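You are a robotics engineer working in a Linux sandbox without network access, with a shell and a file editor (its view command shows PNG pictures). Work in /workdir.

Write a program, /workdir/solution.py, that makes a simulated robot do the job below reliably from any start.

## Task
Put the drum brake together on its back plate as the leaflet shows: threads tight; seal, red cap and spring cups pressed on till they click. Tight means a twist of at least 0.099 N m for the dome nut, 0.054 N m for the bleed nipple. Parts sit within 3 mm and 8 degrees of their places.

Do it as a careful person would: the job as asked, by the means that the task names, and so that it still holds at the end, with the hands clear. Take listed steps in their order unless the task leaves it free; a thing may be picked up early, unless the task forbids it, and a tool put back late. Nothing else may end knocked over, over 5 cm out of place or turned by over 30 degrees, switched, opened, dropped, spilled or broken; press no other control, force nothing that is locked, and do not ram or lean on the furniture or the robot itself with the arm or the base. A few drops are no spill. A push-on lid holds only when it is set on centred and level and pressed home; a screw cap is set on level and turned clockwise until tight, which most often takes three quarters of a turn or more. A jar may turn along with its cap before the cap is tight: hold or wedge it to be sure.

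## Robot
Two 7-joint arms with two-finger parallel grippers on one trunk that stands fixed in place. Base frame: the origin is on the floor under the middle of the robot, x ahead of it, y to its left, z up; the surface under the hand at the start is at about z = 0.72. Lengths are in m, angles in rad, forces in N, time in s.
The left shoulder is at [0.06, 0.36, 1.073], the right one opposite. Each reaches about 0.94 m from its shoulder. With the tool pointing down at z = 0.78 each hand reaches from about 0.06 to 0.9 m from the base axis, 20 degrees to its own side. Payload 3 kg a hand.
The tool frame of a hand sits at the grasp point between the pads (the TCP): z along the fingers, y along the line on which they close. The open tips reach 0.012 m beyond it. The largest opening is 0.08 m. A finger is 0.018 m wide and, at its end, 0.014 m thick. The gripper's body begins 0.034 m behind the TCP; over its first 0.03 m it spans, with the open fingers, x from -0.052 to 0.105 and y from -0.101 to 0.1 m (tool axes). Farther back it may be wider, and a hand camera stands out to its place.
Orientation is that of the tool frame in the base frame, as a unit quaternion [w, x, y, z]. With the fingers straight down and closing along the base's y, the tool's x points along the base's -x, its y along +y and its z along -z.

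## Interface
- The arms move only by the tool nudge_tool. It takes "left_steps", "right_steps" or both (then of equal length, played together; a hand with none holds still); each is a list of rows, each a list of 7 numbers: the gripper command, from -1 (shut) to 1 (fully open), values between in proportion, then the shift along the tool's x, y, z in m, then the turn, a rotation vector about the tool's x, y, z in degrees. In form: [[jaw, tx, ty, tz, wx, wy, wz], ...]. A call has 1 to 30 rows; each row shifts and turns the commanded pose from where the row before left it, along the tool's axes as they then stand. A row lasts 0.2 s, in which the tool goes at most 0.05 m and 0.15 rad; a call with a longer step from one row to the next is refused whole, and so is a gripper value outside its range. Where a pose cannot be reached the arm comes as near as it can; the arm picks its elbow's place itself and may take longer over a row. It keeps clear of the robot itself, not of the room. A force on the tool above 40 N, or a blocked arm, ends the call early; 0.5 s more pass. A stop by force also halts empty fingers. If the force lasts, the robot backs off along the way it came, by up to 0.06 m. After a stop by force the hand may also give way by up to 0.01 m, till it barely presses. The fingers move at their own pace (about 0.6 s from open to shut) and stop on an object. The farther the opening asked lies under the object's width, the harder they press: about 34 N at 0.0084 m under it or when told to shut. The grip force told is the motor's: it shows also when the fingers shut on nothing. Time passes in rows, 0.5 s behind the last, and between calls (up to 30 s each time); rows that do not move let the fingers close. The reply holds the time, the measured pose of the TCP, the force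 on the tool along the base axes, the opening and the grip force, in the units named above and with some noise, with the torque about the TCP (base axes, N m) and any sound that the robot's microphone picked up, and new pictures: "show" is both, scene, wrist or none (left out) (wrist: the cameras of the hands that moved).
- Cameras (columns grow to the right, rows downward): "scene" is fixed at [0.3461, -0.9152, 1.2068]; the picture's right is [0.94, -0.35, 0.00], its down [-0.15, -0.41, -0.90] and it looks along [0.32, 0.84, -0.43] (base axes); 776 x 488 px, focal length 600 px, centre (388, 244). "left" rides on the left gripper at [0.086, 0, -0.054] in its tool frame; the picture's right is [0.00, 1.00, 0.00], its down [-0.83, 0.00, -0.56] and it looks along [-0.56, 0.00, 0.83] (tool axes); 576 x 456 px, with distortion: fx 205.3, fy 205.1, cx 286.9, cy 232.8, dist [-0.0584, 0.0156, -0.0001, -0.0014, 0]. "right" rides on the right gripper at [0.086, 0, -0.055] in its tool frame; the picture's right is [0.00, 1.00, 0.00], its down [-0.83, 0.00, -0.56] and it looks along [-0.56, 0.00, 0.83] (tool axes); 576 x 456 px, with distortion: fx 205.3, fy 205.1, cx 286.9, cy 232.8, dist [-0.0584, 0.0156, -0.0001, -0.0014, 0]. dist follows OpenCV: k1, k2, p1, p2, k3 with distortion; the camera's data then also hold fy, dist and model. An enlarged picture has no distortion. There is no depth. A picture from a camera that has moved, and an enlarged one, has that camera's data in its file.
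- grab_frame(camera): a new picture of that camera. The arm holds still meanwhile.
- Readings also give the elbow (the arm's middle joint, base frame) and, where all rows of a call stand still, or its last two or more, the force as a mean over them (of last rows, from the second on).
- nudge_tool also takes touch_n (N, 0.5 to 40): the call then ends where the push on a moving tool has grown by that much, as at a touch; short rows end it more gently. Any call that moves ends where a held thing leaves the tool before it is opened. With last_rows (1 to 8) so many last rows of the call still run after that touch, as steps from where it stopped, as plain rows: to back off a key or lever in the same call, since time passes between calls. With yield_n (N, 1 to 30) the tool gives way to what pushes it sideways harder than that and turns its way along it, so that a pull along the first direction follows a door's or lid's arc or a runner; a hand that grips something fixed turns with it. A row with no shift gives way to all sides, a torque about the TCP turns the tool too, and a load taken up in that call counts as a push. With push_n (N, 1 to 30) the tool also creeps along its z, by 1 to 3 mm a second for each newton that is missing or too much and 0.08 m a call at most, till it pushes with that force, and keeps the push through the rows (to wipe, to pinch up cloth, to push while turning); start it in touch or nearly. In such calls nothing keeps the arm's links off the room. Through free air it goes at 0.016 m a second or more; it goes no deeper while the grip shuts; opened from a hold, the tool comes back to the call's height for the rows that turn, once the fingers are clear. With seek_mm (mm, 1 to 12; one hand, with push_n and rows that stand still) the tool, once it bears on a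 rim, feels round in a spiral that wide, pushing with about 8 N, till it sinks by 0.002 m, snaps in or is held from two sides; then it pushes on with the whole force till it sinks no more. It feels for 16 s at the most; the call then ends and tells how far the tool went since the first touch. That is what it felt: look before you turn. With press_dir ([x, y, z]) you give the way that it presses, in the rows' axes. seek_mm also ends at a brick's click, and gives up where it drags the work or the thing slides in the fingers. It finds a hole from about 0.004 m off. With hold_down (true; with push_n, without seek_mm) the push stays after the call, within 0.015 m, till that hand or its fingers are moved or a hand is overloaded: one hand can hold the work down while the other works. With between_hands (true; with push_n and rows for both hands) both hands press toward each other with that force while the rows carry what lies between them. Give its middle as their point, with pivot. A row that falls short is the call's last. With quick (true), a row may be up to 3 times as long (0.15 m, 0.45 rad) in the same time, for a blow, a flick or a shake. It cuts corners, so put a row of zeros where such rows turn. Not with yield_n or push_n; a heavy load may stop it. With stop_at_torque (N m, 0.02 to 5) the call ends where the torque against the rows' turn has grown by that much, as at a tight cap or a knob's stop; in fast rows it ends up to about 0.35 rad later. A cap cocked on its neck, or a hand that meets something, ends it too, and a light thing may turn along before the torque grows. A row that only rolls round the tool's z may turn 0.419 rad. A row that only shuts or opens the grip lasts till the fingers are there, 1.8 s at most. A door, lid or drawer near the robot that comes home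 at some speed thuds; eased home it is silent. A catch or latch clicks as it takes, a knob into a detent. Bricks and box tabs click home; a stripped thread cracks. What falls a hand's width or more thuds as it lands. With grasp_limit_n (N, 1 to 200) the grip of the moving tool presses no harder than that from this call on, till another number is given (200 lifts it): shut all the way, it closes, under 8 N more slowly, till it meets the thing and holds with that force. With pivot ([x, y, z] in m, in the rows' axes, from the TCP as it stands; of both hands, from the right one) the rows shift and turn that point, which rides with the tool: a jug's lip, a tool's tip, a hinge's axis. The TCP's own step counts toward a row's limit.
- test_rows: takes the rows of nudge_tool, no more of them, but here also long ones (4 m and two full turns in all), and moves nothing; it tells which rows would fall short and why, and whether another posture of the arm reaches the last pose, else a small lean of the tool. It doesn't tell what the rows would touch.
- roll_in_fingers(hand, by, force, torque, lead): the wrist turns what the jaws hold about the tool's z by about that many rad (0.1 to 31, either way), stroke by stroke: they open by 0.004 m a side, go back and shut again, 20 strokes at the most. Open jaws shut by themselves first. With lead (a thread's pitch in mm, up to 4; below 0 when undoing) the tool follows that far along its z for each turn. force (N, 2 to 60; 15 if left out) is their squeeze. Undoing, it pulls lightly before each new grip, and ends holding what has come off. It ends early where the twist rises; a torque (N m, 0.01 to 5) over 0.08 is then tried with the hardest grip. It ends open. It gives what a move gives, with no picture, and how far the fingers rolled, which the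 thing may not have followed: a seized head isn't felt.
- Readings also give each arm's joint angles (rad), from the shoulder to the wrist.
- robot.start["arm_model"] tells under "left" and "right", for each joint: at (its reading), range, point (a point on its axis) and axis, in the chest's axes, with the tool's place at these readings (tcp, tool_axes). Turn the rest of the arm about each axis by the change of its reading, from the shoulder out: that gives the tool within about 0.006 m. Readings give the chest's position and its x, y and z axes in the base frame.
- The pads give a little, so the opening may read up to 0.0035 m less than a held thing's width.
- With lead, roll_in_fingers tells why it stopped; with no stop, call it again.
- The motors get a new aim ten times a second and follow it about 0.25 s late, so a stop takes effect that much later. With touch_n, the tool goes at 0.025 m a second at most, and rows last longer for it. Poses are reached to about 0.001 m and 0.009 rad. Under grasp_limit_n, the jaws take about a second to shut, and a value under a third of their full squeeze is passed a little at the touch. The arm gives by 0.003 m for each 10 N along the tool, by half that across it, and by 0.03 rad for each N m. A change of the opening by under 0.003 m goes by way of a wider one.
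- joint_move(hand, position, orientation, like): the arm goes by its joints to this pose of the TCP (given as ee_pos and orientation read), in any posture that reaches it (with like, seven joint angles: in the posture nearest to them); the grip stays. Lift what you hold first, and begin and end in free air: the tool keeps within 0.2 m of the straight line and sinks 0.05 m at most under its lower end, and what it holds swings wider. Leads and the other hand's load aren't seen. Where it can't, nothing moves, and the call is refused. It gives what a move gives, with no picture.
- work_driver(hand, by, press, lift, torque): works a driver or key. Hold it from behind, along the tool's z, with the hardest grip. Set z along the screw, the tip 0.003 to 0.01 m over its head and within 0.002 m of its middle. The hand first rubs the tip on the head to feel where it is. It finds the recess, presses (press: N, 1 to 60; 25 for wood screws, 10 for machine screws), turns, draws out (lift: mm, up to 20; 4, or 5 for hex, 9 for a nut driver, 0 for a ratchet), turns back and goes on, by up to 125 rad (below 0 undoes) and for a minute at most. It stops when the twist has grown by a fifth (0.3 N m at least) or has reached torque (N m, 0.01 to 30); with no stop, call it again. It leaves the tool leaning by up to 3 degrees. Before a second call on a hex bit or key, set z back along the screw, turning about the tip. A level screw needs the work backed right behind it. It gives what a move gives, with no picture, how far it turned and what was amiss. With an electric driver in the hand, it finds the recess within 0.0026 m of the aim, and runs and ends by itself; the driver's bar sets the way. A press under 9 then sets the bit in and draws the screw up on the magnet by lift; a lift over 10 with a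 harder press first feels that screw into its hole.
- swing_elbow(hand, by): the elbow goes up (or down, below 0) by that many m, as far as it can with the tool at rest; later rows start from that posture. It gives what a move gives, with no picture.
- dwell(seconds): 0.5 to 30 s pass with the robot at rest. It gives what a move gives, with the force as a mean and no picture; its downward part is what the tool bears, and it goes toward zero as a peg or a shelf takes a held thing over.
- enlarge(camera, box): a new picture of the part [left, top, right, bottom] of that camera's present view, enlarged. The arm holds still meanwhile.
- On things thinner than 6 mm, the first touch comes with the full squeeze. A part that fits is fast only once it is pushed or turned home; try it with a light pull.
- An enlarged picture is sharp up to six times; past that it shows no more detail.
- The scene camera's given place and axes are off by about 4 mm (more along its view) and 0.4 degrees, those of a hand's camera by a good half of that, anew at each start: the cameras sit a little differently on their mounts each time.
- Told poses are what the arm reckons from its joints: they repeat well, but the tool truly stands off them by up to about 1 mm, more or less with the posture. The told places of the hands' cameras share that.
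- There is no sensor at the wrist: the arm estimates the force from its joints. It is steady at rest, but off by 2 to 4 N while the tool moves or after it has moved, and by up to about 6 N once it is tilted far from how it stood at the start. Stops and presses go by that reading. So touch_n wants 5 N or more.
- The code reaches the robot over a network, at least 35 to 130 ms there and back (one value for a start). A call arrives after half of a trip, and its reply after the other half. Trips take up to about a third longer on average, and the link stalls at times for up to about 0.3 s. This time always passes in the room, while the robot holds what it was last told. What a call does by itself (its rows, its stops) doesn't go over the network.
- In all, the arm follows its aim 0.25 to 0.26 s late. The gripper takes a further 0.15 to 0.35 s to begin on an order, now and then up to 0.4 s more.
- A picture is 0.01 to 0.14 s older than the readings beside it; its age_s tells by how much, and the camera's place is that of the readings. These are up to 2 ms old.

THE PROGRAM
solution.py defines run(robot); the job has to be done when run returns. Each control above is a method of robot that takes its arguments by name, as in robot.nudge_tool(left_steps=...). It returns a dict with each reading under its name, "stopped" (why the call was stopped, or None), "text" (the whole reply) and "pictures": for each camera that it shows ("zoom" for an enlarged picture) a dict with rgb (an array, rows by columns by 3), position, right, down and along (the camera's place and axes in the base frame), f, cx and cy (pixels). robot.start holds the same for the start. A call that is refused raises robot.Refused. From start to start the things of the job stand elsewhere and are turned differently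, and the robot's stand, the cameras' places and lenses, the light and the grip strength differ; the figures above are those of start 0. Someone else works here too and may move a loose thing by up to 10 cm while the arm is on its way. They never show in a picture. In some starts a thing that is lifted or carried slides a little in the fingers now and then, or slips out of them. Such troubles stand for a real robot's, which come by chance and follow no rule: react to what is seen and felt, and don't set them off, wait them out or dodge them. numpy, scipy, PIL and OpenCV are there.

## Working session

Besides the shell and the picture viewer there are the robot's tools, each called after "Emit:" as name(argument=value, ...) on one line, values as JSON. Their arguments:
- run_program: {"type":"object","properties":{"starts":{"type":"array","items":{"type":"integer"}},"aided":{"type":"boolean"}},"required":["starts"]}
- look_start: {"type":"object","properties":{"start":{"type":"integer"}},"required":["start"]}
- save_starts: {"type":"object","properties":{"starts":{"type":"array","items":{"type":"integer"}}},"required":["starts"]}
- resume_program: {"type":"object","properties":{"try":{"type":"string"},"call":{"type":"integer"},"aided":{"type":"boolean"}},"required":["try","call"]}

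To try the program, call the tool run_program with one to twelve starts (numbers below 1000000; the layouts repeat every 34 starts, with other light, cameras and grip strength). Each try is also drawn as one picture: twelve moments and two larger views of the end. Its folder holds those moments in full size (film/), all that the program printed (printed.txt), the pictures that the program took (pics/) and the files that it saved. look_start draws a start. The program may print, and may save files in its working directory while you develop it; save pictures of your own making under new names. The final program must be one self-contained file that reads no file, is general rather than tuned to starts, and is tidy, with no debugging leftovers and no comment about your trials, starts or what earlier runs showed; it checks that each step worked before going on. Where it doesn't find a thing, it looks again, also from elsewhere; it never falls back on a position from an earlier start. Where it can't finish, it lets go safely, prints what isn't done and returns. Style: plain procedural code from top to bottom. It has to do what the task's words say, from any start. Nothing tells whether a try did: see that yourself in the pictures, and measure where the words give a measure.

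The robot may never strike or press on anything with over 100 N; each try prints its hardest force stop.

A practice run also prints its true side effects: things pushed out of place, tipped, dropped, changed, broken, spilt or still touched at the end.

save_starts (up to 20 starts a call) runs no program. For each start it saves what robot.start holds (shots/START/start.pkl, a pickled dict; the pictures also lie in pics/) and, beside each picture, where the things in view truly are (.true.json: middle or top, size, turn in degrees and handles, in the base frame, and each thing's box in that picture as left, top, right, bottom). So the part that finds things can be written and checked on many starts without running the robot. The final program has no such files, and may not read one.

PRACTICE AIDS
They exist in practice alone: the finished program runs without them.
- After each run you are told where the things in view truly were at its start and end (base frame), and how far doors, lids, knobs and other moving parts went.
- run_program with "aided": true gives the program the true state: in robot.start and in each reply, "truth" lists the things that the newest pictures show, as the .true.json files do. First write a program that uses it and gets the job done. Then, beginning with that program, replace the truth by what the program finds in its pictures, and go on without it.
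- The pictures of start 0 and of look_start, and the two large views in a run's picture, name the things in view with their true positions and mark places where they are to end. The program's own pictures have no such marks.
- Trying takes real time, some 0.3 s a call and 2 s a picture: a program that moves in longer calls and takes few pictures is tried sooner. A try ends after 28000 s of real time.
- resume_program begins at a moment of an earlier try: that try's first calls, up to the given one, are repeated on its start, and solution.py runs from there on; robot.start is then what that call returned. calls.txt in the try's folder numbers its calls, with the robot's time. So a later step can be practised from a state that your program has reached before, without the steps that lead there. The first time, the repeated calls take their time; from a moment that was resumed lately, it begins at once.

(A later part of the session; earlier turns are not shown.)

```bash
cd /workdir/dev/src; cat a_geo.py b_models.py
```

```text
from types import SimpleNamespace

import cv2
import numpy as np
from scipy.spatial import cKDTree
from scipy.spatial.transform import Rotation

# ---------------------------------------------------------------- poses

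UP = np.array([0.0, 0.0, 1.0])


def shift(x=0.0, y=0.0, z=0.0):
    pose = np.eye(4)
    pose[:3, 3] = x, y, z
    return pose


def turn(x=0.0, y=0.0, z=0.0):
    """The pose that turns by a rotation vector in degrees."""
    pose = np.eye(4)
    pose[:3, :3] = cv2.Rodrigues(np.radians([x, y, z]))[0]
    return pose


def inverse(pose):
    return np.linalg.inv(pose)


def carry(pose, points):
    return np.asarray(points) @ pose[:3, :3].T + pose[:3, 3]


def turn_of(pose):
    return np.degrees(Rotation.from_matrix(pose[:3, :3]).as_rotvec())


def nudged(pose, step):
    """The pose shifted by step[:3] and turned about its own origin by step[3:], in base axes."""
    moved = turn(*step[3:]) @ pose
    moved[:3, 3] = pose[:3, 3] + step[:3]
    return moved


def step_between(pose, goal):
    return np.r_[goal[:3, 3] - pose[:3, 3], turn_of(goal @ inverse(pose))]


def unit(vectors):
    return vectors / (np.linalg.norm(vectors, axis=-1, keepdims=True) + 1e-12)


def length(vector):
    return float(np.linalg.norm(vector))


def bearing(vector):
    return np.degrees(np.arctan2(vector[1], vector[0]))


def angle_between(a, b):
    return np.degrees(np.arccos(np.clip(unit(a) @ unit(b), -1, 1)))


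# ---------------------------------------------------------------- solids

GRAIN = 0.1


def arc(radius, start, end, count, centre=(0, 0)):
    angles = np.radians(np.linspace(start, end, count))
    return np.c_[np.cos(angles), np.sin(angles)] * radius + centre


def circle(radius, centre=(0, 0), sides=24):
    return arc(radius, 0, 360, sides + 1, centre)[:-1]


def section(loops):
    """A raster of the area inside the first loop and outside the others."""
    corner = np.min(loops[0], 0) - 0.5
    columns, rows = np.ceil((np.max(loops[0], 0) + 0.5 - corner) / GRAIN).astype(int)
    raster = np.zeros((rows, columns), np.uint8)
    cv2.fillPoly(raster, [np.round((loop - corner) / GRAIN).astype(np.int32) for loop in loops], 1)
    return cv2.erode(raster, np.ones((3, 3), np.uint8)) > 0, corner


def turned(profile, at=np.eye(4), sides=24):
    """A solid of revolution; the profile lists (radius, height) from the underside round to the top."""
    profile = np.array(profile, float)
    outline = circle(1, sides=sides)
    skin = np.array([np.c_[outline * radius, np.full(sides, height)] for radius, height in profile])
    raster, corner = section([np.r_[[[-0.4, profile[0, 1]]], profile, [[-0.4, profile[-1, 1]]]]])
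    return dict(round=True, skins=[skin], raster=raster, corner=corner, at=at)


def slab(outline, low, high, holes=(), at=np.eye(4)):
    """An outline with holes, drawn up from one height to another."""
    loops = [np.array(loop, float) for loop in (outline, *holes)]
    skins = []
    for index, loop in enumerate(loops):
        if (cv2.contourArea(loop.astype(np.float32), True) > 0) != (index == 0):
            loop = loop[::-1]
        skins.append(np.array([np.c_[loop, np.full(len(loop), height)] for height in (low, high)]))
    raster, corner = section(loops)
    return dict(round=False, skins=skins, raster=raster, corner=corner, at=at)


def block(x0, x1, y0, y1, z0, z1, holes=(), at=np.eye(4)):
    return slab([(x0, y0), (x1, y0), (x1, y1), (x0, y1)], z0, z1, holes, at)


def shape(solids, pitch):
    """A body made of solids, with points every `pitch` along the borders between its facets."""
    borders = []
    for solid in solids:
        corners = np.concatenate([skin.reshape(-1, 3) for skin in solid["skins"]])
        solid["bounds"] = corners.min(0), corners.max(0)
        for skin in solid["skins"]:
            beside = np.roll(skin, -1, 1)
            facets = unit(np.cross(beside[1:] - skin[:-1], skin[1:] - beside[:-1]))
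            lid = np.broadcast_to(UP, facets[:1].shape)
            rings = skin, beside, np.r_[-lid, facets], np.r_[facets, lid]
            ribs = skin[:-1], skin[1:], np.roll(facets, 1, 1), facets
            for lines in rings, ribs:
                start, end, one, other = (part.reshape(-1, 3) for part in lines)
                spans = np.linalg.norm(end - start, axis=1)
                if lines is rings:
                    reach = np.r_[0, np.cumsum(spans)]
                    marks = np.arange(pitch / 2, reach[-1], pitch)
                    line = np.searchsorted(reach, marks) - 1
                    share = (marks - reach[line]) / spans[line]
                else:
                    counts = np.round(spans / pitch).astype(int)
                    line = np.repeat(np.arange(len(spans)), counts)
                    share = (np.arange(len(line)) - (np.cumsum(counts) - counts)[line] + 0.5) / counts[line]
                axes = solid["at"][:3, :3].T
                points = carry(solid["at"], start[line] + (end - start)[line] * share[:, None])
                borders.append([points, unit(end - start)[line] @ axes, one[line] @ axes, other[line] @ axes])
    points, along, one, other = (np.concatenate(column) for column in zip(*borders))
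    body = dict(solids=solids)
    lifted = points + 0.25 * unit(one + other)
    bare = ~inside(body, lifted)
    body.update(points=points[bare], lifted=lifted[bare], along=along[bare], one=one[bare], other=other[bare])
    body["sharp"] = np.sum(one * other, 1)[bare] < 0.87
    body["radius"] = np.linalg.norm(points, axis=1).max()
    skin = np.concatenate([body["points"], *(faces(solid) for solid in solids if not solid["round"])])
    body["cloud"] = skin[np.unique(np.round(skin / max(1.5, 2 * pitch)), axis=0, return_index=True)[1]]
    return body


def faces(solid):
    """Points on the two flat faces of a slab."""
    flat = np.argwhere(solid["raster"][::20, ::20])[:, ::-1] * 20 * GRAIN + solid["corner"]
    return np.concatenate([carry(solid["at"], np.c_[flat, np.full(len(flat), z)]) for _, _, z in solid["bounds"]])


def inside(body, points):
    within = np.zeros(len(points), bool)
    for solid in body["solids"]:
        local = (points - solid["at"][:3, 3]) @ solid["at"][:3, :3]
        low, high = solid["bounds"]
        near = np.flatnonzero((local[:, 2] > low[2] + GRAIN) & (local[:, 2] < high[2] - GRAIN)
                              & (local[:, 0] > low[0]) & (local[:, 0] < high[0])
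                              & (local[:, 1] > low[1]) & (local[:, 1] < high[1]))
        x, y, z = local[near].T
        flat = np.c_[np.hypot(x, y), z] if solid["round"] else np.c_[x, y]
        column, row = np.round((flat - solid["corner"]) / GRAIN).astype(int).T
        within[near] |= solid["raster"][row, np.minimum(column, solid["raster"].shape[1] - 1)]
    return within

# ---------------------------------------------------------------- the parts

TABLE = 720.0
DOWN = turn(y=180)
TIP = 12.0
STUDS = [(-21, -63), (21, -63)]
PINS = [(-66, 0), (66, 0)]
BOARD_TOP, PLATE_FLOOR, PLATE_RADIUS = 9.0, 21.0, 98.0

PLATE = shape([
    turned([(97.9, 17.2), (97.9, 26.8), (94, 26.8), (94, 17.2)], sides=36),
    slab(circle(96, sides=36), 17.2, PLATE_FLOOR, [circle(3.5, (x, 64)) for x in (-12, 12)]),
    turned([(30, 21), (30, 30.1), (29.1, 31), (22.9, 31), (22, 30.1), (22, 25.6), (12, 25.6), (12, 21)], sides=32),
    *[turned([(2.4, 21), (2.4, 57.3), (1.7, 58)], shift(*pin), 16) for pin in PINS],
    *[turned([(7.9, 21), (7.9, 33.6), (4.8, 33.6), (4.8, 40), (4, 41), (4, 47), (3.2, 47.8)], shift(*stud))
      for stud in STUDS]], 1.0)

SPRING_BOARD = shape([
    block(-124, 124, -89, 89, 0, BOARD_TOP), block(57, 101, 49, 71, 9, 19), block(-11, 1, 53.5, 65.5, 9, 19),
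    block(59, 107, -2, 6, 9, 19),
    *[turned([(3.3, 9), (3.3, 14)], shift(x, y), 12) for x in (-93, -31) for y in (0, -59)],
    *[turned([(4.5, 9), (4.5, 15)], shift(x, -59), 12) for x in (31, 93)]], 2.0)

SHOE_BOARD = shape([block(-139, 139, -94.5, 94.5, 0, BOARD_TOP),
                    *[block(99, 117, y - 9, y + 9, 9, 23, [circle(3.4, (108, y))]) for y in (-52, 52)]], 2.0)

SEAL = shape([turned([(20.9, -6), (21.7, -5.2), (21.7, 5.2), (20.9, 6), (18.7, 6), (17.9, 5.2), (17.9, 0.6),
                      (12.9, 0.5), (12.9, -5.3), (13.2, -6)], sides=32)], 0.8)

BARREL_END = [(12.9, 21.7), (11.9, 21.7), (11.9, 26), (7.9, 31), (5, 31), (5, 34)]
CYLINDER = shape([
    turned([(r, -z) for r, z in BARREL_END[::-1]] + BARREL_END, shift(z=3) @ turn(y=90)),
    turned([(8, 3), (8, 21.2), (7.2, 22), (4.1, 22), (3.3, 21.2), (3.3, 8)]),
    block(-19.6, 19.6, -10.8, 10.8, -13.7, -2),
    *[turned([(2, -22), (2.8, -21.2), (2.8, -13.7)], shift(x), 16) for x in (-12, 12)]], 0.7)

NIPPLE = shape([turned([(2.4, -11.5), (3, -10.9), (3, -5.8)]), slab(circle(6.95, sides=6), -5.8, 1.6),
                turned([(5.8, 1), (5.8, 2.5), (3.5, 2.5), (3.5, 10.5), (2.5, 11.5)])], 0.35)

CAP = shape([turned([(6.05, -7), (6.4, -6.65), (6.4, 5), (4.1, 7)])], 0.35)

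NUT = shape([slab(circle(8.15, sides=6), -8.5, 0.8),
             turned([(6.8, 0.4), (6.8, 1.9), (6.27, 1.9), (5.55, 4.8), (3.2, 7), (0.2, 8.5)])], 0.35)

SPRING = shape([turned([*arc(0.92, -90, 0, 5, (5.64, -6)), *arc(0.92, 0, 180, 9, (5.64, 6)),
                        *arc(0.92, 180, 270, 5, (5.64, -6))])], 0.35)

CUP = shape([turned([(8.65, -4), (9, -3.65), (9, 3.65), (8.65, 4), (7.9, 4), (7.55, 3.65), (7.55, -1.8),
                     (3.3, -1.8), (2.7, -2.4), (2.7, -4)])], 0.4)

LINK = shape([slab([*arc(9.85, -90, 0, 6, (22.85, -1.05)), *arc(9.85, 0, 90, 6, (22.85, 1.05)),
                    *arc(5.2, 90, 180, 6, (-27.45, 5.7)), *arc(5.2, 180, 270, 6, (-27.45, -5.7))],
                   -1.9, 1.9, [circle(5.68, (x, 0)) for x in (-21, 21)])], 0.6)

SHOE_HUB = shift(-46, 3)
SHOE = shape([
    slab([(41.5, -67.5), (23.9, -76.3), (12.3, -73.9), (7.5, -63.1), (12.3, -54.2), (35, -38.8), (49.8, -16.1),
          (50.7, 13), (36.1, 38.2), (36.2, 70.4), *arc(80, 54.8, -48.1, 14)],
         -2, 2, [circle(5.75, STUDS[1]), circle(3.43, PINS[1]), circle(3.43, (52.1, 34.1))], SHOE_HUB),
    slab([*arc(79.43, -48.1, 54.8, 20), *arc(81.05, 54.8, -48.1, 20)], -14.75, 14.75, at=SHOE_HUB),
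    slab([*arc(81.05, -46, 52.7, 20), *arc(84.97, 52.7, -46, 20)], -14.6, 14.6, at=SHOE_HUB)], 1.0)

STRUT = shape([turned([(5, -43.7), (5, 43.7)], turn(y=90)), turned([(9.8, -2.05), (9.8, 2.05)], turn(y=90)),
               *[block(41.3, 60, -5.8, 5.8, -4.8, -1.7, at=turn(z=end)) for end in (0, 180)],
               *[turned([(2.2, -13), (2.9, -12.3), (2.9, -4.8)], shift(x), 16) for x in (-52.1, 52.1)]], 0.7)


def finger_solids(at):
    """One finger, with the face of its pad at y = 0."""
    side = [(8.8, -5.5), *arc(4.4, 0, 90, 5, (4.4, 7.5)), *arc(4.4, 90, 180, 5, (-4.4, 7.5)), (-8.8, -5.5)]
    shank = [(7.62, 0), (15.47, 0), (25.43, -17), (17.7, -17)]
    return [slab(side, -9.37, 0, at=at @ turn(x=90)), slab(side, -14.26, -9.37, at=at @ turn(x=90)),
            *[slab(shank, low, high, at=at @ shift(8.8 * s, 0, -5.7) @ turn(y=-4.5 * s) @ turn(z=90) @ turn(x=90))
              for s, low, high in ((1, -12, 0), (-1, 0, 12))]]


FINGER = shape(finger_solids(np.eye(4)), 0.8)
OPEN_FINGERS = shape([solid for side in (0, 180) for solid in finger_solids(turn(z=side) @ shift(y=39.85))], 0.4)

# The hand behind the fingertips, with some room around it: x, y and z ranges in the tool frame.
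HAND_BOXES = np.array([(-26, 26, -106, 106, -62, -30), (-36, 36, -108, 108, -110, -62),
                       (-56, -30, -30, 30, -105, -56), (78, 98, -18, 18, -70, -43), (70, 112, -18, 18, -95, -56),
                       (-65, 85, -65, 65, -260, -95)], float).reshape(-1, 3, 2)


def pinch(x=0.0, y=0.0, z=0.0, yaw=0.0):
    """A place to grip from above; the jaws close along y once it is turned by the yaw."""
    return shift(x, y, z) @ turn(z=yaw) @ DOWN


def spins(count):
    return [turn(z=angle) for angle in np.arange(count) * 360 / count]


def kind(name, body, tint, twins, grips, seats=(), entry=0, onto=None, socket=None, click=False, torque=None,
         rests=(np.eye(4),)):
    """What is known about a kind of part.

    tint: its colour. twins: turns that leave it the same. grips: (pinch, width, depths of the tips past it, cost).
    seats: its places in the plate's frame. entry: how far above the seat it meets its mate.
    onto, socket: the part that it goes into, if not the plate, and where.
    click, torque: how it is made fast. rests: the ways in which it lies on a flat, the handiest first.
    """
    return SimpleNamespace(**locals())


GREY, BRASS, WOOD = (0.02, 0.01), (0.11, 0.28), (0.11, 0.15)
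ROUND = spins(24)
ENDS_AND_SIDE = [turn(x=roll) for roll in (0, 90, 180)]
RIM_GRIPS = [(SHOE_HUB @ turn(z=angle) @ turn(x=side) @ pinch(82.2, 0, 9, yaw), 5.6, [5.5], abs(angle + 10) / 25)
             for angle in (-14, -24, 14) for side in (0, 180) for yaw in (90, 270)]

BACK_PLATE = kind("back plate", PLATE, GREY, spins(1), [(pinch(z=26, yaw=yaw), 60, [3], 0) for yaw in range(0, 360, 15)])

STEPS = [
    kind("hub seal", SEAL, (0.4, 0.1), ROUND, [(pinch(0, 19.2, 4.6), 4.8, [3], 0)], [shift(z=32.3)], 4.8, click=True,
         rests=ENDS_AND_SIDE),
    kind("wheel cylinder", CYLINDER, GREY, spins(2), [(pinch(z=3), 26, [7], 0), (pinch(z=3, yaw=90), 68, [6], 3)],
         [shift(0, 64, 35.5)], 8.3, rests=[turn(x=roll) for roll in (0, 83)]),
    kind("bleed nipple", NIPPLE, GREY, spins(6), [(pinch(z=-1.5), 12, [2.8], 0), (pinch(z=-1.5, yaw=30), 14, [2.8], 2)],
         [shift(0, 64, 64.8)], 4.2, CYLINDER, (0, 0, 22), torque=0.054, rests=ENDS_AND_SIDE[:2]),
    kind("dust cap", CAP, (0.6, 0), ROUND, [(pinch(), 12.8, [5, 3.5], 0)], [shift(0, 64, 73.5)], 9, CYLINDER, (0, 0, 22),
         click=True, rests=ENDS_AND_SIDE),
    kind("brake shoe", SHOE, GREY, spins(1), RIM_GRIPS,
         [shift(z=36.4) @ turn(y=side) @ inverse(SHOE_HUB) for side in (0, 180)], 24.2, rests=ENDS_AND_SIDE[::2]),
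    kind("anchor link", LINK, GREY, [np.eye(4), turn(x=180)], [(pinch(yaw=yaw), 22, [4, 1.2], 0) for yaw in (0, 180)],
         [shift(0, -63, 40.5)], 10),
    kind("dome nut", NUT, BRASS, spins(6), [(pinch(z=-3.5), 14, [3.5], 0), (pinch(z=-3.5, yaw=30), 16.3, [3.5], 2)],
         [shift(*stud, 51.6) for stud in STUDS], 5.3, torque=0.099, rests=ENDS_AND_SIDE[:2]),
    kind("adjuster strut", STRUT, BRASS, spins(2), [(pinch(yaw=90), 4, [-5.5], 0)], [shift(0, 34.1, 43.2)], 8.2,
         SHOE, carry(SHOE_HUB, (52.1, 34.1, 0)), rests=[turn(x=roll) for roll in (0, 50, 100, 140, 180)]),
    kind("steady spring", SPRING, (-0.1, -0.3), [spin @ turn(y=end) for spin in ROUND for end in (0, 180)],
         [(pinch(z=1), 13, [4], 0)], [shift(*pin, 45.4) for pin in PINS], 19.6, rests=ENDS_AND_SIDE[:2]),
    kind("spring cup", CUP, GREY, ROUND, [(pinch(), 18, [3], 0)], [shift(*pin, 56) for pin in PINS], 6, click=True,
         rests=ENDS_AND_SIDE)]
```

```bash
cd /workdir/dev/src; cat c_see.py d_arm.py
```

```text
# ---------------------------------------------------------------- fitting shapes to pictures

SIGHT = np.cumsum(np.minimum(0.3 * 1.15 ** np.arange(56), 2.0))


def project(view, points):
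    """Pixels and depths of points in the base frame."""
    local = (points - view["pose"][:3, 3]) @ view["pose"][:3, :3]
    depth = np.maximum(local[..., 2], 1.0)
    return local[..., :2] / depth[..., None] * view["f"] + view["centre"], depth


def in_picture(view, pixels, border=3):
    """Which pixels lie in the picture, and above the hand's body at its foot."""
    rows, columns = view["image"].shape[:2]
    rows = min(rows, view["centre"][1] + 0.76 * view["f"])
    return np.all((pixels > border) & (pixels < (columns - border - 1, rows - border - 1)), -1)


def hidden(body, pose, points, eye):
    """Which points the body hides from the eye."""
    points, eye = carry(inverse(pose), points), carry(inverse(pose), eye)
    rays = unit(eye - points)
    ahead = -np.sum(points * rays, 1)
    half_chord = np.sqrt(np.maximum(body["radius"] ** 2 - np.sum(points ** 2, 1) + ahead ** 2, 0))
    near = np.flatnonzero((half_chord > 0) & (ahead + half_chord > 0))
    reach = np.maximum(ahead - half_chord, 0)[near, None] + SIGHT[SIGHT < 2 * body["radius"]]
    probes = points[near, None] + rays[near, None] * reach[..., None]
    covered = np.zeros(len(points), bool)
    covered[near] = inside(body, probes.reshape(-1, 3)).reshape(reach.shape).any(1)
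    return covered


def edges_in_view(body, pose, view, screens=(), most=500):
    """Indices of the body's edge points that the picture shows, and which of them lie on a contour."""
    eye = view["pose"][:3, 3]
    rays = carry(inverse(pose), eye) - body["points"]
    one, other = np.sum(rays * body["one"], 1) > 0, np.sum(rays * body["other"], 1) > 0
    seen = np.flatnonzero((one != other) | (body["sharp"] & one))
    seen = seen[in_picture(view, project(view, carry(pose, body["points"][seen]))[0])]
    seen = seen[np.linspace(0, len(seen) - 1, min(len(seen), most)).astype(int)]
    for screen, place in [(body, pose), *screens]:
        seen = seen[~hidden(screen, place, carry(pose, body["lifted"][seen]), eye)]
    return seen, (one != other)[seen]


def edge_pixels(body, pose, view, seen):
    """Where edge points fall in the picture, the normals there, and how a step of the pose moves them."""
    points = carry(pose, body["points"][seen])
    pixels, depth = project(view, points)
    along = unit(project(view, points + 0.1 * body["along"][seen] @ pose[:3, :3].T)[0] - pixels)
    normals = np.c_[-along[:, 1], along[:, 0]]
    slant = np.sum(normals * (pixels - view["centre"]), 1)
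    by_shift = np.c_[normals * view["f"], -slant] / depth[:, None] @ view["pose"][:3, :3].T
    return pixels, normals, np.c_[by_shift, np.radians(np.cross(points - pose[:3, 3], by_shift))]


def edge_peaks(view, pixels, normals, span):
    """Offsets and strengths of the picture's edges along each normal."""
    offsets = np.arange(-span - 2, span + 3, dtype=float)
    lines = pixels[:, None] + normals[:, None] * offsets[:, None]
    colour = 0
    for aside in -2, 0, 2:
        where = (lines + aside * normals[:, None, ::-1] * (1, -1)).astype(np.float32)
        colour = colour + cv2.remap(view["image"], where, None, cv2.INTER_LINEAR, borderMode=cv2.BORDER_REPLICATE)
    slope = np.linalg.norm(colour[:, 2:] - colour[:, :-2], axis=2) / 6
    before, here, after = slope[:, :-2], slope[:, 1:-1], slope[:, 2:]
    fine = np.clip(0.5 * (after - before) / np.maximum(2 * here - before - after, 1e-6), -0.5, 0.5)
    strength = here ** 2 / (here ** 2 + FAINT ** 2) * ((here >= before) & (here > after))
    return offsets[2:-2] + fine, strength


FAINT = 0.3


def fit(body, pose, views, give, search=2.0, screens=(), belief=None):
    """Moves the pose till the body's edges lie on those of the pictures.

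    `give` is how far the pose may stray from `belief` (a shift and a turn in base axes, or their
    covariance), `search` how far from its edges to look. Returns the pose and the share of edges met.
    """
    belief = pose if belief is None else belief
    stiffness = np.linalg.inv(np.diag(np.square(give)) if np.ndim(give) == 1 else give)
    met = 0.0
    for widths in ([search, search * 0.7, search * 0.5, search * 0.35], [search * 0.3, search * 0.2, 0.15], [0.1] * 3):
        rows = []
        for view in views:
            seen, contour = edges_in_view(body, pose, view, [*screens, *view["screens"]])
            if len(seen) > 5:
                pixels, normals, effect = edge_pixels(body, pose, view, seen)
                scale = view["f"] / project(view, pose[:3, 3])[1]
                offsets, strength = edge_peaks(view, pixels, normals, int(min(2.5 * widths[0] * scale + 3, 50)))
                rows.append((effect, offsets, strength, np.where(contour, 1.0, 0.5), scale))
        if not rows:
            return pose, 0.0
        step, pull = np.zeros(6), step_between(pose, belief)
        for width in np.repeat(widths, 2):
            matrix, vector, shares = stiffness.copy(), stiffness @ pull, []
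            for effect, offsets, strength, worth, scale in rows:
                blur = max(width * scale, 0.8)
                votes = strength * np.exp(-0.5 * ((offsets - (effect @ step)[:, None]) / blur) ** 2)
                total = votes.sum(1) + 1e-9
                weight = worth * total / (total + 0.15) / (0.7 * blur) ** 2 * min(1, 60 / len(worth))
                matrix += effect.T @ (effect * weight[:, None])
                vector += effect.T @ (weight * np.sum(votes * offsets, 1) / total)
                shares.append((votes.max(1) @ worth, worth.sum()))
            step = np.linalg.solve(matrix, vector)
            met = np.divide(*np.sum(shares, 0))
        pose = nudged(pose, step)
    return pose, met


def developed(rgb):
    """The picture as smooth floats, with the shadows opened up."""
    return cv2.GaussianBlur(np.sqrt(rgb.astype(np.float32) + 6), (0, 0), 0.7)


def edge_field(image, blur):
    """Edges as vectors of twice their angle, so that both signs of contrast count alike."""
    across, down = (cv2.Sobel(image, cv2.CV_32F, *order, scale=1 / 8) for order in ((1, 0), (0, 1)))
    xx, yy, xy = (np.einsum("ijk,ijk->ij", a, b) for a, b in ((across, across), (down, down), (across, down)))
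    return cv2.GaussianBlur(np.dstack([xx - yy, 2 * xy]) / (xx + yy + FAINT ** 2)[..., None], (0, 0), blur)


def doubled(normals):
    return np.stack([normals[..., 0] ** 2 - normals[..., 1] ** 2, 2 * normals[..., 0] * normals[..., 1]], -1)


def likeliest(body, poses, views, blur, count, screens=()):
    """The few poses, out of many that look alike, whose edges agree best with the pictures."""
    poses = np.array(poses)
    middle = poses[len(poses) // 2]
    scores = np.zeros(len(poses))
    for view in views:
        seen, _ = edges_in_view(body, middle, view, [*screens, *view["screens"]], 120)
        field = edge_field(view["image"], max(blur * view["f"] / project(view, middle[:3, 3])[1], 0.8))
        points = body["points"][seen] @ poses[:, :3, :3].transpose(0, 2, 1) + poses[:, None, :3, 3]
        pixels = project(view, points)[0]
        along = unit(project(view, points + body["along"][seen] @ poses[:, :3, :3].transpose(0, 2, 1))[0] - pixels)
        column, row = np.clip(np.round(pixels), 0, np.array(field.shape[1::-1]) - 1).astype(int).transpose(2, 0, 1)
        scores -= np.sum(np.sum(field[row, column] * doubled(along), 2) * in_picture(view, pixels), 1)
    return list(poses[np.argsort(-scores)[:count]])

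# ---------------------------------------------------------------- arms and cameras

HANDS = ("left", "right")
SIDE = {"left": 1, "right": -1}
STRETCH = 719.0
CAMERA = shift(85.6, 0, -54.8) @ turn(y=-34.21) @ turn(z=90)


class Setback(Exception):
    """A step did not go as meant."""


class Lost(Setback):
    def __init__(self, thing):
        super().__init__(f"the {thing.kind.name} is not where it should be")
        self.thing = thing


def order(job, control, **arguments):
    reply = getattr(job.robot, control)(**arguments)
    job.now.update(reply)
    if job.held and "held thing left" in (reply["stopped"] or ""):
        held, job.held = job.held, None
        held.thing.pose = tool(job, held.hand) @ held.place
        raise Lost(held.thing)
    return reply


def tool(job, hand):
    pose = shift(*np.multiply(job.now[hand + "_ee_pos"], 1000))
    pose[:3, :3] = Rotation.from_quat(np.roll(job.now[hand + "_orientation"], -1)).as_matrix()
    return pose


def opening(job, hand):
    return 1000 * job.now[hand + "_grip_width"]


def from_shoulder(hand, pose):
    return pose[:3, 3] - (60, 360 * SIDE[hand], 1073)


def slack(hand, pose):
    """How much farther the arm could stretch at this pose of the tool."""
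    flange = from_shoulder(hand, pose) - 207 * pose[:3, 2]
    axial = flange @ pose[:3, 2]
    return STRETCH - np.hypot(length(flange - axial * pose[:3, 2]) - 88, axial)


def attitude(hand, pose):
    """Splits the tool's orientation into a heading, within the wrist's range, and a lean in its own axes."""
    up = pose[2, :3]
    lean = unit(np.array([up[1], -up[0], 0])) * -np.degrees(np.arccos(np.clip(-up[2], -1, 1)))
    heading = bearing(-(pose @ turn(*-lean))[:3, 0])
    middle = bearing(from_shoulder(hand, pose)) - 45 * SIDE[hand]
    twist = (heading - middle + 180) % 360 - 180
    return middle + twist, lean, twist


def posed(position, heading, lean=(0, 0, 0)):
    return shift(*position) @ turn(z=heading) @ DOWN @ turn(*lean)


def follow(job, hand, path, **options):
    """Plays the tool through the poses, a row each, till they end or a call is stopped."""
    steps = [inverse(a) @ b for a, b in zip([tool(job, hand), *path], path)]
    rows = [np.r_[step[:3, 3] / 1000, turn_of(step)] for step in steps]
    for first in range(0, len(rows), 30):
        reply = play(job, hand, rows[first:first + 30], **options)
        if reply["stopped"] or length(tool(job, hand)[:3, 3] - path[min(first + 30, len(path)) - 1][:3, 3]) > 15:
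            break
    return reply


def line(start, goal, pace):
    step = step_between(start, goal)
    count = int(max(length(step[:3]) / pace, length(step[3:]) / 7)) + 1
    return [nudged(start, step * k / count) for k in range(1, count + 1)]


def glide(job, hand, goal, pace=12, **options):
    return follow(job, hand, line(tool(job, hand), goal, pace), **options)


def arrived(job, hand, goal, within=3):
    step = step_between(tool(job, hand), goal)
    return length(step[:3]) < within and length(step[3:]) < within


def hand_corners(width):
    tips = [(x, y, z) for x, z in ((4.4, 12), (7.5, 10.6), (8.8, 7.5)) for y in (width / 2, width / 2 + 14.3)]
    tips = np.concatenate([np.multiply(tips, (x, y, 1)) for x in (-1, 1) for y in (-1, 1)])
    boxes = [(x, y, z) for xs, ys, zs in HAND_BOXES for x in xs for y in ys for z in zs]
    return np.r_[tips, boxes]


def raised(job, hand, pose, height):
    """The pose, lifted if need be till the hand and what it holds are at that height."""
    points = hand_corners(opening(job, hand))
    if job.held and job.held.hand == hand:
        points = np.r_[points, carry(job.held.place, job.held.thing.body["points"])]
    return shift(z=max(0, height - carry(pose, points)[:, 2].min())) @ pose


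def travel(job, hand, goal):
    """Takes the tool up over everything on the table, across, and down to the goal."""
    if job.busy not in (None, hand):
        travel(job, job.busy, parking(job.busy))
    job.busy = hand
    height = 25 + max([TABLE + 60] + [points[:, 2].max() for points in clouds(job)])
    for attempt in range(3):
        here = tool(job, hand)
        start, end = raised(job, hand, here, height), raised(job, hand, goal, height)
        (heading, lean, _), (new_heading, new_lean, _) = attitude(hand, start), attitude(hand, end)
        swing = abs(new_heading - heading) + length(new_lean - lean)
        count = int(1.25 * max(length(end[:3, 3] - start[:3, 3]) / 40, swing / 8)) + 2
        speeds = np.minimum(np.minimum(np.arange(count), np.arange(count)[::-1]) + 1, 1 + count / 6)
        across = [posed(start[:3, 3] + (end - start)[:3, 3] * share, heading + (new_heading - heading) * share,
                        lean + (new_lean - lean) * share) for share in np.cumsum(speeds) / speeds.sum()]
        across = [raised(job, hand, pose, height) for pose in across]
        across = [pose for a, b in zip([start, *across], across) for pose in line(a, b, 45)]
        reply = follow(job, hand, line(here, start, 20) + across + line(end, goal, 20))
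        if reply["stopped"]:
            raise Setback(f"the {hand} arm was stopped on its way: {reply['stopped']}")
        if arrived(job, hand, goal):
            return
        if attempt == 1:
            glide(job, hand, raised(job, hand, tool(job, hand), height + 80))
            end = shift(z=80) @ end
            order(job, "joint_move", hand=hand, position=[float(v) for v in end[:3, 3] / 1000],
                  orientation=[float(v) for v in np.roll(Rotation.from_matrix(end[:3, :3]).as_quat(), 1)])
    raise Setback(f"the {hand} arm does not get there")


def parking(hand):
    return posed((380, 500 * SIDE[hand], 1000), 0)


def home_in(job, hand, goal):
    """Sinks to the goal in short steps and corrects with each; that way the joints settle best."""
    for _ in range(12):
        here = tool(job, hand)
        error = step_between(here, goal)
        if error[2] > -0.7:
            return
        step = error * (0.7 if length(error[:2]) < 1 else 1)
        step[2] = max(error[2], -2.5)
        if follow(job, hand, line(here, nudged(here, step), 1.4))["stopped"]:
            raise Setback(f"the {hand} hand was stopped: {job.now['stopped']}")


def descend(job, hand, depth, pace, touch):
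    return glide(job, hand, shift(z=-depth) @ tool(job, hand), pace, touch_n=touch)


def ascend(job, hand, height, pace=6):
    return glide(job, hand, shift(z=height) @ tool(job, hand), pace)


def play(job, hand, rows, **options):
    """Plays rows of shifts in m and turns in degrees, with the jaws as they are."""
    return order(job, "nudge_tool", **{hand + "_steps": [[job.jaw[hand], *map(float, row)] for row in rows]}, **options)


def press(job, hand, force, **options):
    """Pushes straight down with this force, then eases off."""
    down = -tool(job, hand)[2, :3]
    reply = play(job, hand, np.zeros((8, 6)), push_n=force, press_dir=down.tolist(), **options)
    play(job, hand, [np.r_[down * -0.0003 * force, 0, 0, 0]])
    return reply


def set_jaws(job, hand, width):
    job.jaw[hand] = float(np.clip(width / 40 - 1, -1, 1))
    return play(job, hand, np.zeros((1, 6)))


def look(job, hand, point, size):
    """An enlarged picture, about `size` high, round a point in the base frame."""
    lens = job.robot.start["pictures"][hand]
    rows, columns = lens["rgb"].shape[:2]
    local = carry(inverse(tool(job, hand) @ job.camera[hand]), point)
    depth = max(local[2], 20)
    corners = (local[:2] + np.array([[-1.0], [1.0]]) * size / 2 * np.array([columns / rows, 1])) / depth
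    corners /= 1 + 0.035 * np.sum(np.square(corners.mean(0)))
    low, high = corners * lens["f"] + (lens["cx"], lens["cy"])
    half = np.clip((high - low) / 2, (columns / 12, rows / 12), (columns / 2, rows / 2))
    middle = np.clip((low + high) / 2, half, (columns, rows) - half)
    box = [int(v) for v in (*(middle - half), *(middle + half))]
    picture = order(job, "enlarge", camera=hand, box=box)["pictures"]["zoom"]
    here = tool(job, hand)
    fingers = [(FINGER, here @ turn(z=side) @ shift(y=opening(job, hand) / 2)) for side in (0, 180)]
    return dict(rgb=picture["rgb"], image=developed(picture["rgb"]), pose=here @ job.camera[hand], f=picture["f"],
                centre=np.array([picture["cx"], picture["cy"]]) - 0.5, screens=fingers)


def calibrate(job, hand):
    """Finds how the camera really sits on its mount, from where it sees the open fingers."""
    here = tool(job, hand)
    views = [look(job, hand, carry(here, (0, y, 0)), 42) for y in (47, -47)]
    for view in views:
        view.update(pose=job.camera[hand], screens=[])
    give = [5, 5, 5, 0.2, 0.2, 0.2]
    tries = [shift(0.53 * up - 0.85 * far, y, 0.85 * up + 0.53 * far)
             for far in range(-12, 13, 2) for y in np.arange(-5, 5.1, 0.7) for up in np.arange(-5, 5.1, 0.7)]
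    fits = [fit(OPEN_FINGERS, pose, views, give, 1.0, belief=np.eye(4))
            for pose in likeliest(OPEN_FINGERS, tries, views, 0.5, 5)]
    pose, met = max(fits, key=lambda found: found[1])
    if met > 0.4:
        job.camera[hand] = inverse(pose) @ job.camera[hand]
    return met > 0.4
```

```bash
cd /workdir/dev/src; cat e_plan.py f_watch.py h_handle.py
```

```text
# ---------------------------------------------------------------- choosing grips

LEANS = np.array([turn(y=lean) for lean in range(-180, 180, 10)])


def loose(job, kind):
    return [thing for thing in job.things if thing.kind is kind and thing.seat is None]


def others(job, but=None):
    return [thing for thing in job.things if thing is not but and not (job.held and job.held.thing is thing)]


def clouds(job, but=None):
    return [carry(thing.pose, thing.body["cloud"]) for thing in others(job, but)]


def obstacles(job, point, but):
    """Points on everything that a hand at this point could touch."""
    points = np.concatenate([np.empty((0, 3)), *clouds(job, but)])
    away = np.linalg.norm(points[:, :2] - point[:2], axis=1)
    return points[(away < 220) & (points[:, 2] > max(TABLE + 2, point[2] - 60))]


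def gap(values, low, high):
    return np.maximum(np.maximum(low - values, values - high), 0)


def room(pose, points, shut, wide):
    """How near the hand comes to the points and the table while its jaws move between two openings."""
    corners = carry(pose, hand_corners(wide))[:, 2]
    local = carry(inverse(pose), points[points[:, 2] > corners.min() - 6])
    local[:, 1] = abs(local[:, 1])
    tips = local[(abs(local[:, 0]) < 16) & (local[:, 2] > -36)]
    x, y, z = tips.T
    pads = np.hypot(gap(np.hypot(gap(x, -4.4, 4.4), gap(z, -1.1, 7.6)), 0, 4.4), gap(y, shut / 2, wide / 2 + 14.3))
    nearest = min(pads.min(initial=6), corners.min() - TABLE)
    shanks = np.array([((-9.5, 9.5), (shut / 2 + inner, wide / 2 + outer), span)
                       for inner, outer, span in ((7.6, 20.5, (-14, -5.5)), (12.5, 27, (-30, -14)))])
    for near, boxes in (tips, shanks), (local[local[:, 2] < -24], HAND_BOXES):
        gaps = gap(near[:, None], boxes[:, :, 0], boxes[:, :, 1])
        nearest = min(nearest, np.sqrt(np.sum(gaps ** 2, 2).min(initial=36)))
    return nearest


def strain(hand, pose, spare):
    """How awkward a pose is for the arm; infinite where it is out of reach."""
    if pose[2, 2] > -0.46 or abs(pose[2, 1]) > 0.54 or slack(hand, pose) < spare:
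        return np.inf
    reserve = slack(hand, pose) - spare
    _, lean, twist = attitude(hand, pose)
    if abs(twist) > 165:
        return np.inf
    return abs(lean[1]) / 10 + abs(lean[0]) / 4 + (twist / 110) ** 4 + abs(twist) / 200 + max(0, 50 - reserve) / 25


def shunned(job, hand, pose):
    """A cost for poses like those that went wrong before."""
    return 4 * sum(hand == other and length(pose[:3, 3] - failed[:3, 3]) < 20 and length(turn_of(inverse(pose) @ failed)) < 20
                   for other, failed in job.failures)


def cramped(clearance):
    return max(0, 4 - clearance) * 0.6 if clearance > 1 else np.inf


def holds(job, thing, hands):
    """Yields ways to take hold of the thing where it is, roughly the best first."""
    kind, points = thing.kind, obstacles(job, thing.pose[:3, 3], thing)
    own = carry(thing.pose, thing.body["cloud"])
    options = []
    for place, width, bites, cost in kind.grips:
        for twin in kind.twins:
            spot = thing.pose @ twin @ place
            if abs(spot[2, 1]) > 0.54:
                continue
            for lean in LEANS[(spot @ LEANS)[:, 2, 2] < -0.46]:
                for rank, bite in enumerate(bites):
                    pose = spot @ lean @ shift(z=bite - TIP)
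                    options += [(cost + rank + strain(hand, pose, 8) + shunned(job, hand, pose), hand, pose, twin, width)
                                for hand in hands]
    for cost, hand, pose, twin, width in sorted(options, key=lambda option: option[0]):
        if cost == np.inf:
            return
        for rise, play in (0, 12), (1.5, 12), (0, 7), (1.5, 7), (3, 12), (3, 7):
            lifted, wide = shift(z=rise) @ pose, min(width + play, 80)
            clearance = room(lifted, points, width, wide)
            if clearance > 1 and room(lifted, own, wide, wide) > 0.3:
                yield SimpleNamespace(hand=hand, thing=thing, pose=lifted, twin=twin, width=width, wide=wide, least=cost,
                                      place=inverse(lifted) @ thing.pose @ twin,
                                      cost=cost + cramped(clearance) + rise / 2 + (12 - play) / 5)
                break


def landing(job, hold, goals, spare):
    """The best of these poses for the held thing, with its cost."""
    options = [(strain(hold.hand, goal @ inverse(hold.place), spare), goal) for goal in goals]
    best, points = (np.inf, None), None
    for cost, goal in sorted(options, key=lambda option: option[0]):
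        if cost >= best[0]:
            break
        points = obstacles(job, goal[:3, 3], hold.thing) if points is None else points
        pose = goal @ inverse(hold.place)
        cost += cramped(room(pose, points, hold.width, hold.width + 6)) + shunned(job, hold.hand, pose)
        best = min(best, (cost, goal), key=lambda option: option[0])
    return best


def best_hold(job, thing, goals, spare, hands=HANDS, suits=lambda hold: True):
    """The hold that takes the thing to one of the goals most easily, or None."""
    best, known = None, {}
    for hold in filter(suits, holds(job, thing, hands)):
        if best and hold.least >= best.total - best.landing + min(known.values()):
            break
        key = hold.hand, hold.width, *np.round(hold.place[:3].ravel(), 1)
        if key not in known:
            known[key] = landing(job, hold, goals, spare)[0]
        hold.landing, hold.total = known[key], hold.cost + known[key]
        if hold.total < (best.total if best else np.inf):
            best = hold
    return best

# ---------------------------------------------------------------- checking where things are

SURE = 0.4


def top_of(thing):
    return carry(thing.pose, thing.body["cloud"])[:, 2].max()


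def lowered(body, pose, floor=TABLE):
    return shift(z=floor - carry(pose, body["points"])[:, 2].min()) @ pose


def screens_for(job, thing):
    return [(other.body, other.pose) for other in job.things if other is not thing and other.kind
            and length(other.pose[:3, 3] - thing.pose[:3, 3]) < other.body["radius"] + thing.body["radius"] + 30]


def refit(job, thing, views, give, families):
    """Fits the thing from its believed pose and from the likeliest of each family of other poses."""
    screens = screens_for(job, thing)
    starts = [thing.pose] + [pose for family in families for pose in likeliest(thing.body, family, views, 0.7, 2, screens)]
    fits = [fit(thing.body, pose, views, give, 1.5, screens) for pose in starts]
    return max(fits, key=lambda found: found[1])


def grid(reach, pitch):
    steps = np.arange(-reach, reach + 0.01, pitch)
    return [(a, b) for a in steps for b in steps]


def trial_spins(thing):
    """Turns about its own axis that make the thing look different."""
    count = len(thing.kind.twins)
    return [0] if count > 6 else [-20, 0, 20] if count == 6 else [-3, 0, 3]


def sight(job, hand, thing, within=6):
    """Looks at a resting thing from close by and corrects its pose; tells whether it is there."""
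    view = look(job, hand, thing.pose[:3, 3], 2 * (thing.body["radius"] + within) + 10)
    flat = abs(thing.pose[2, :3]).max() > 0.999
    for floor in TABLE, TABLE + BOARD_TOP:
        if abs(lowered(thing.body, thing.pose, floor)[2, 3] - thing.pose[2, 3]) < 2:
            thing.pose = lowered(thing.body, thing.pose, floor)
    tilt = 0.3 if flat else 3
    families = [[shift(x, y) @ thing.pose @ turn(z=spin) for x, y in grid(within, 1)] for spin in trial_spins(thing)]
    pose, met = refit(job, thing, [view], [3, 3, 0.6, tilt, tilt, 6], families)
    if met > SURE:
        thing.pose = pose
    return met > SURE


def sight_held(job, view):
    """Corrects the pose of the held thing in the fingers; tells whether it is there."""
    held = job.held
    thing, here = held.thing, tool(job, held.hand)
    thing.pose = here @ held.place
    families = [[here @ shift(x, 0, z) @ held.place @ turn(z=spin) for x, z in grid(4, 0.8)]
                for spin in (trial_spins(thing) if len(thing.kind.twins) == 6 else [0])]
    axes = np.kron(np.eye(2), here[:3, :3])
    pose, met = refit(job, thing, [view], axes @ np.diag(np.square([1.5, 0.5, 0.7, 2, 4, 4])) @ axes.T, families)
    if met > SURE:
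        thing.pose, held.place = pose, inverse(here) @ pose
    return met > SURE


def move_plate(job, pose):
    job.plate.pose = pose
    for thing in job.things:
        if thing.seat is not None:
            thing.pose = pose @ thing.seat


def sight_plate(job, views, within=4):
    """Corrects the pose of the plate and of all that is on it; tells whether it is there."""
    if job.held:
        job.held.thing.pose = tool(job, job.held.hand) @ job.held.place
    family = [shift(x, y) @ job.plate.pose for x, y in grid(within, 1)]
    pose, met = refit(job, job.plate, views, [3, 3, 1, 0.3, 0.3, 3], [family])
    if met > SURE:
        move_plate(job, pose)
    return met > SURE


def sight_seated(job, thing, views):
    pose, met = refit(job, thing, views, [1, 1, 0.3, 0.5, 0.5, 1.5], [])
    if met > SURE:
        thing.pose, thing.seat = pose, inverse(job.plate.pose) @ pose
    return met > SURE


def mates(job, kind):
    return [thing for thing in job.things if thing.seat is not None and thing.body is kind.onto]


def seat_pose(job, kind, seat):
    """Where the seat is, given the play of the parts that it lies in."""
    pose = job.plate.pose @ seat
    sockets = np.array([carry(mate.pose, kind.socket) for mate in mates(job, kind)])
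    if len(sockets) == 2:
        pose = pose @ turn(z=(bearing(sockets[0] - sockets[1]) - bearing(pose[:3, 0]) + 90) % 180 - 90)
    if len(sockets):
        pose[:2, 3] = sockets.mean(0)[:2]
    return pose

# ---------------------------------------------------------------- picking up and setting down


def grip(job, thing, goals, spare, **wishes):
    """Looks at the thing from close by and shuts the fingers on it, so that it can be taken to a goal."""
    hands = HANDS
    for _ in range(4):
        hold = best_hold(job, thing, goals, spare, hands, **wishes)
        if hold is None:
            raise Setback(f"there is no way to take hold of the {thing.kind.name}")
        hand, hands, before = hold.hand, [hold.hand], thing.pose
        job.attempt = hand, hold.pose
        set_jaws(job, hand, hold.wide)
        travel(job, hand, raised(job, hand, shift(z=16) @ hold.pose, min(top_of(thing), hold.pose[2, 3]) + 8))
        if not sight(job, hand, thing):
            raise Lost(thing)
        step = step_between(before, thing.pose)
        if length(step[:3]) < 2.5 and length(step[3:]) < 4:
            break
    goal = thing.pose @ hold.twin @ inverse(hold.place)
    home_in(job, hand, shift(z=tool(job, hand)[2, 3] - goal[2, 3] - 5) @ goal)
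    if descend(job, hand, tool(job, hand)[2, 3] - goal[2, 3], 2.5, 8)["stopped"]:
        if tool(job, hand)[2, 3] > goal[2, 3] + 2.5:
            raise Setback(f"the fingers met something on their way to the {thing.kind.name}")
        ascend(job, hand, 0.7)
    set_jaws(job, hand, 0)
    if not -3 < opening(job, hand) - hold.width < 2.5:
        raise Setback(f"the grip on the {thing.kind.name} is not right")
    centred = hold.place[1, 3]
    hold.place = inverse(tool(job, hand)) @ thing.pose @ hold.twin
    hold.place[1, 3] = centred
    return hold


def take(job, thing, goals, spare):
    job.held = grip(job, thing, goals, spare)
    ascend(job, job.held.hand, 22, 4)
    check_held(job, look_held(job))


def look_held(job):
    held = job.held
    return look(job, held.hand, (tool(job, held.hand) @ held.place)[:3, 3], 2 * held.thing.body["radius"] + 26)


def check_held(job, view):
    held = job.held
    if opening(job, held.hand) < held.width - 3 or not sight_held(job, view):
        raise Lost(held.thing)


def release(job):
    held, job.held = job.held, None
    held.thing.pose = tool(job, held.hand) @ held.place
    set_jaws(job, held.hand, held.width + 6)


def height_over(job, goal):
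    return (tool(job, job.held.hand) @ job.held.place)[2, 3] - goal[2, 3]


def choose_goal(job, goals):
    """The goal that suits the thing best as it now sits in the fingers."""
    cost, goal = landing(job, job.held, [shift(z=2) @ goal for goal in goals], 8)
    if cost == np.inf:
        raise Setback(f"the {job.held.thing.kind.name} cannot be set down as it is held")
    goal = shift(z=-2) @ goal
    job.attempt = job.held.hand, goal @ inverse(job.held.place)
    return goal


def set_down(job, goals):
    hand, thing = job.held.hand, job.held.thing
    goal = choose_goal(job, goals)
    travel(job, hand, shift(z=14) @ goal @ inverse(job.held.place))
    check_held(job, look_held(job))
    home_in(job, hand, shift(z=8) @ goal @ inverse(job.held.place))
    descend(job, hand, height_over(job, goal) + 2.5, 1, 5)
    release(job)
    ascend(job, hand, 30)
    thing.pose = lowered(thing.body, at_rest(thing.kind, thing.pose))
    if not sight(job, hand, thing):
        raise Lost(thing)


def nearest_rest(kind, pose):
    """The index of the way of resting that is nearest to the pose, and which way is then up in the part."""
    ups = [(index, rest[2, :3] @ twin[:3, :3]) for index, rest in enumerate(kind.rests) for twin in kind.twins]
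    return max(ups, key=lambda up: pose[2, :3] @ up[1])


def at_rest(kind, pose):
    up = pose[:3, :3] @ nearest_rest(kind, pose)[1]
    return nudged(pose, np.r_[0, 0, 0, unit(np.cross(up, UP)) * angle_between(up, UP)])


def free_spots(job, thing, shun):
    """A few roomy places on the table that both arms reach, the best first."""
    points = np.concatenate([shun, *(cloud[:, :2] for cloud in clouds(job, thing))])
    spots = np.array([(x, y) for x in range(390, 740, 15) for y in range(-420, 421, 15)], float)
    space = cKDTree(points).query(spots)[0] - thing.body["radius"]
    stretch = np.hypot(spots[:, 0] - 60, abs(spots[:, 1]) + 360)
    costs = np.where(space > 12, np.maximum(stretch - 680, 0) / 3 - np.minimum(space, 70), np.inf)
    costs += np.linalg.norm(spots - thing.pose[:2, 3], axis=1) / 40
    chosen = []
    while len(chosen) < 3 and costs.min() < np.inf:
        chosen.append(spots[costs.argmin()])
        costs[np.linalg.norm(spots - chosen[-1], axis=1) < 90] = np.inf
    return chosen


def standings(kind, spot, rest):
    """Poses for leaving a part at this spot in about this way of resting, without their twins."""
    tilts = (0, 14) if len(kind.twins) > 2 and kind.body is not NIPPLE else (0,)
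    return [lowered(kind.body, shift(*spot) @ yaw @ turn(x=tilt) @ rest) for tilt in tilts for yaw in spins(12)]


def with_twins(kind, poses):
    return [pose @ twin for pose in poses for twin in kind.twins[::2 if len(kind.twins) > 6 else 1]]


def restand(job, thing, goals, shun=np.empty((0, 2))):
    """Leaves the thing at a free spot, so that it gets to one of the goals or to a handier rest from there."""
    kind, was = thing.kind, thing.pose
    present = nearest_rest(kind, was)[0]
    spots = free_spots(job, thing, shun)
    for index in [present] if kind.body is SHOE else range(present + 1):
        for spot in spots:
            places = standings(kind, spot, kind.rests[index])
            if not best_hold(job, thing, with_twins(kind, places), 25):
                continue
            if goals and (index or len(kind.twins) <= 2):
                handier = with_twins(kind, standings(kind, spot, kind.rests[index - 1])) if index and kind.body is not SHOE else []
                costs = []
                for thing.pose in places[:12]:
                    onward = best_hold(job, thing, goals, 25)
                    further = None if onward or not handier else best_hold(job, thing, handier, 25)
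                    costs.append(onward.total if onward else further.total + 10 if further else np.inf)
                thing.pose = was
                places = [place for k, place in enumerate(places) if costs[k % 12] < min(costs) + 4]
            if places and best_hold(job, thing, with_twins(kind, places), 25):
                take(job, thing, with_twins(kind, places), 25)
                set_down(job, with_twins(kind, places))
                return True
    return False
```

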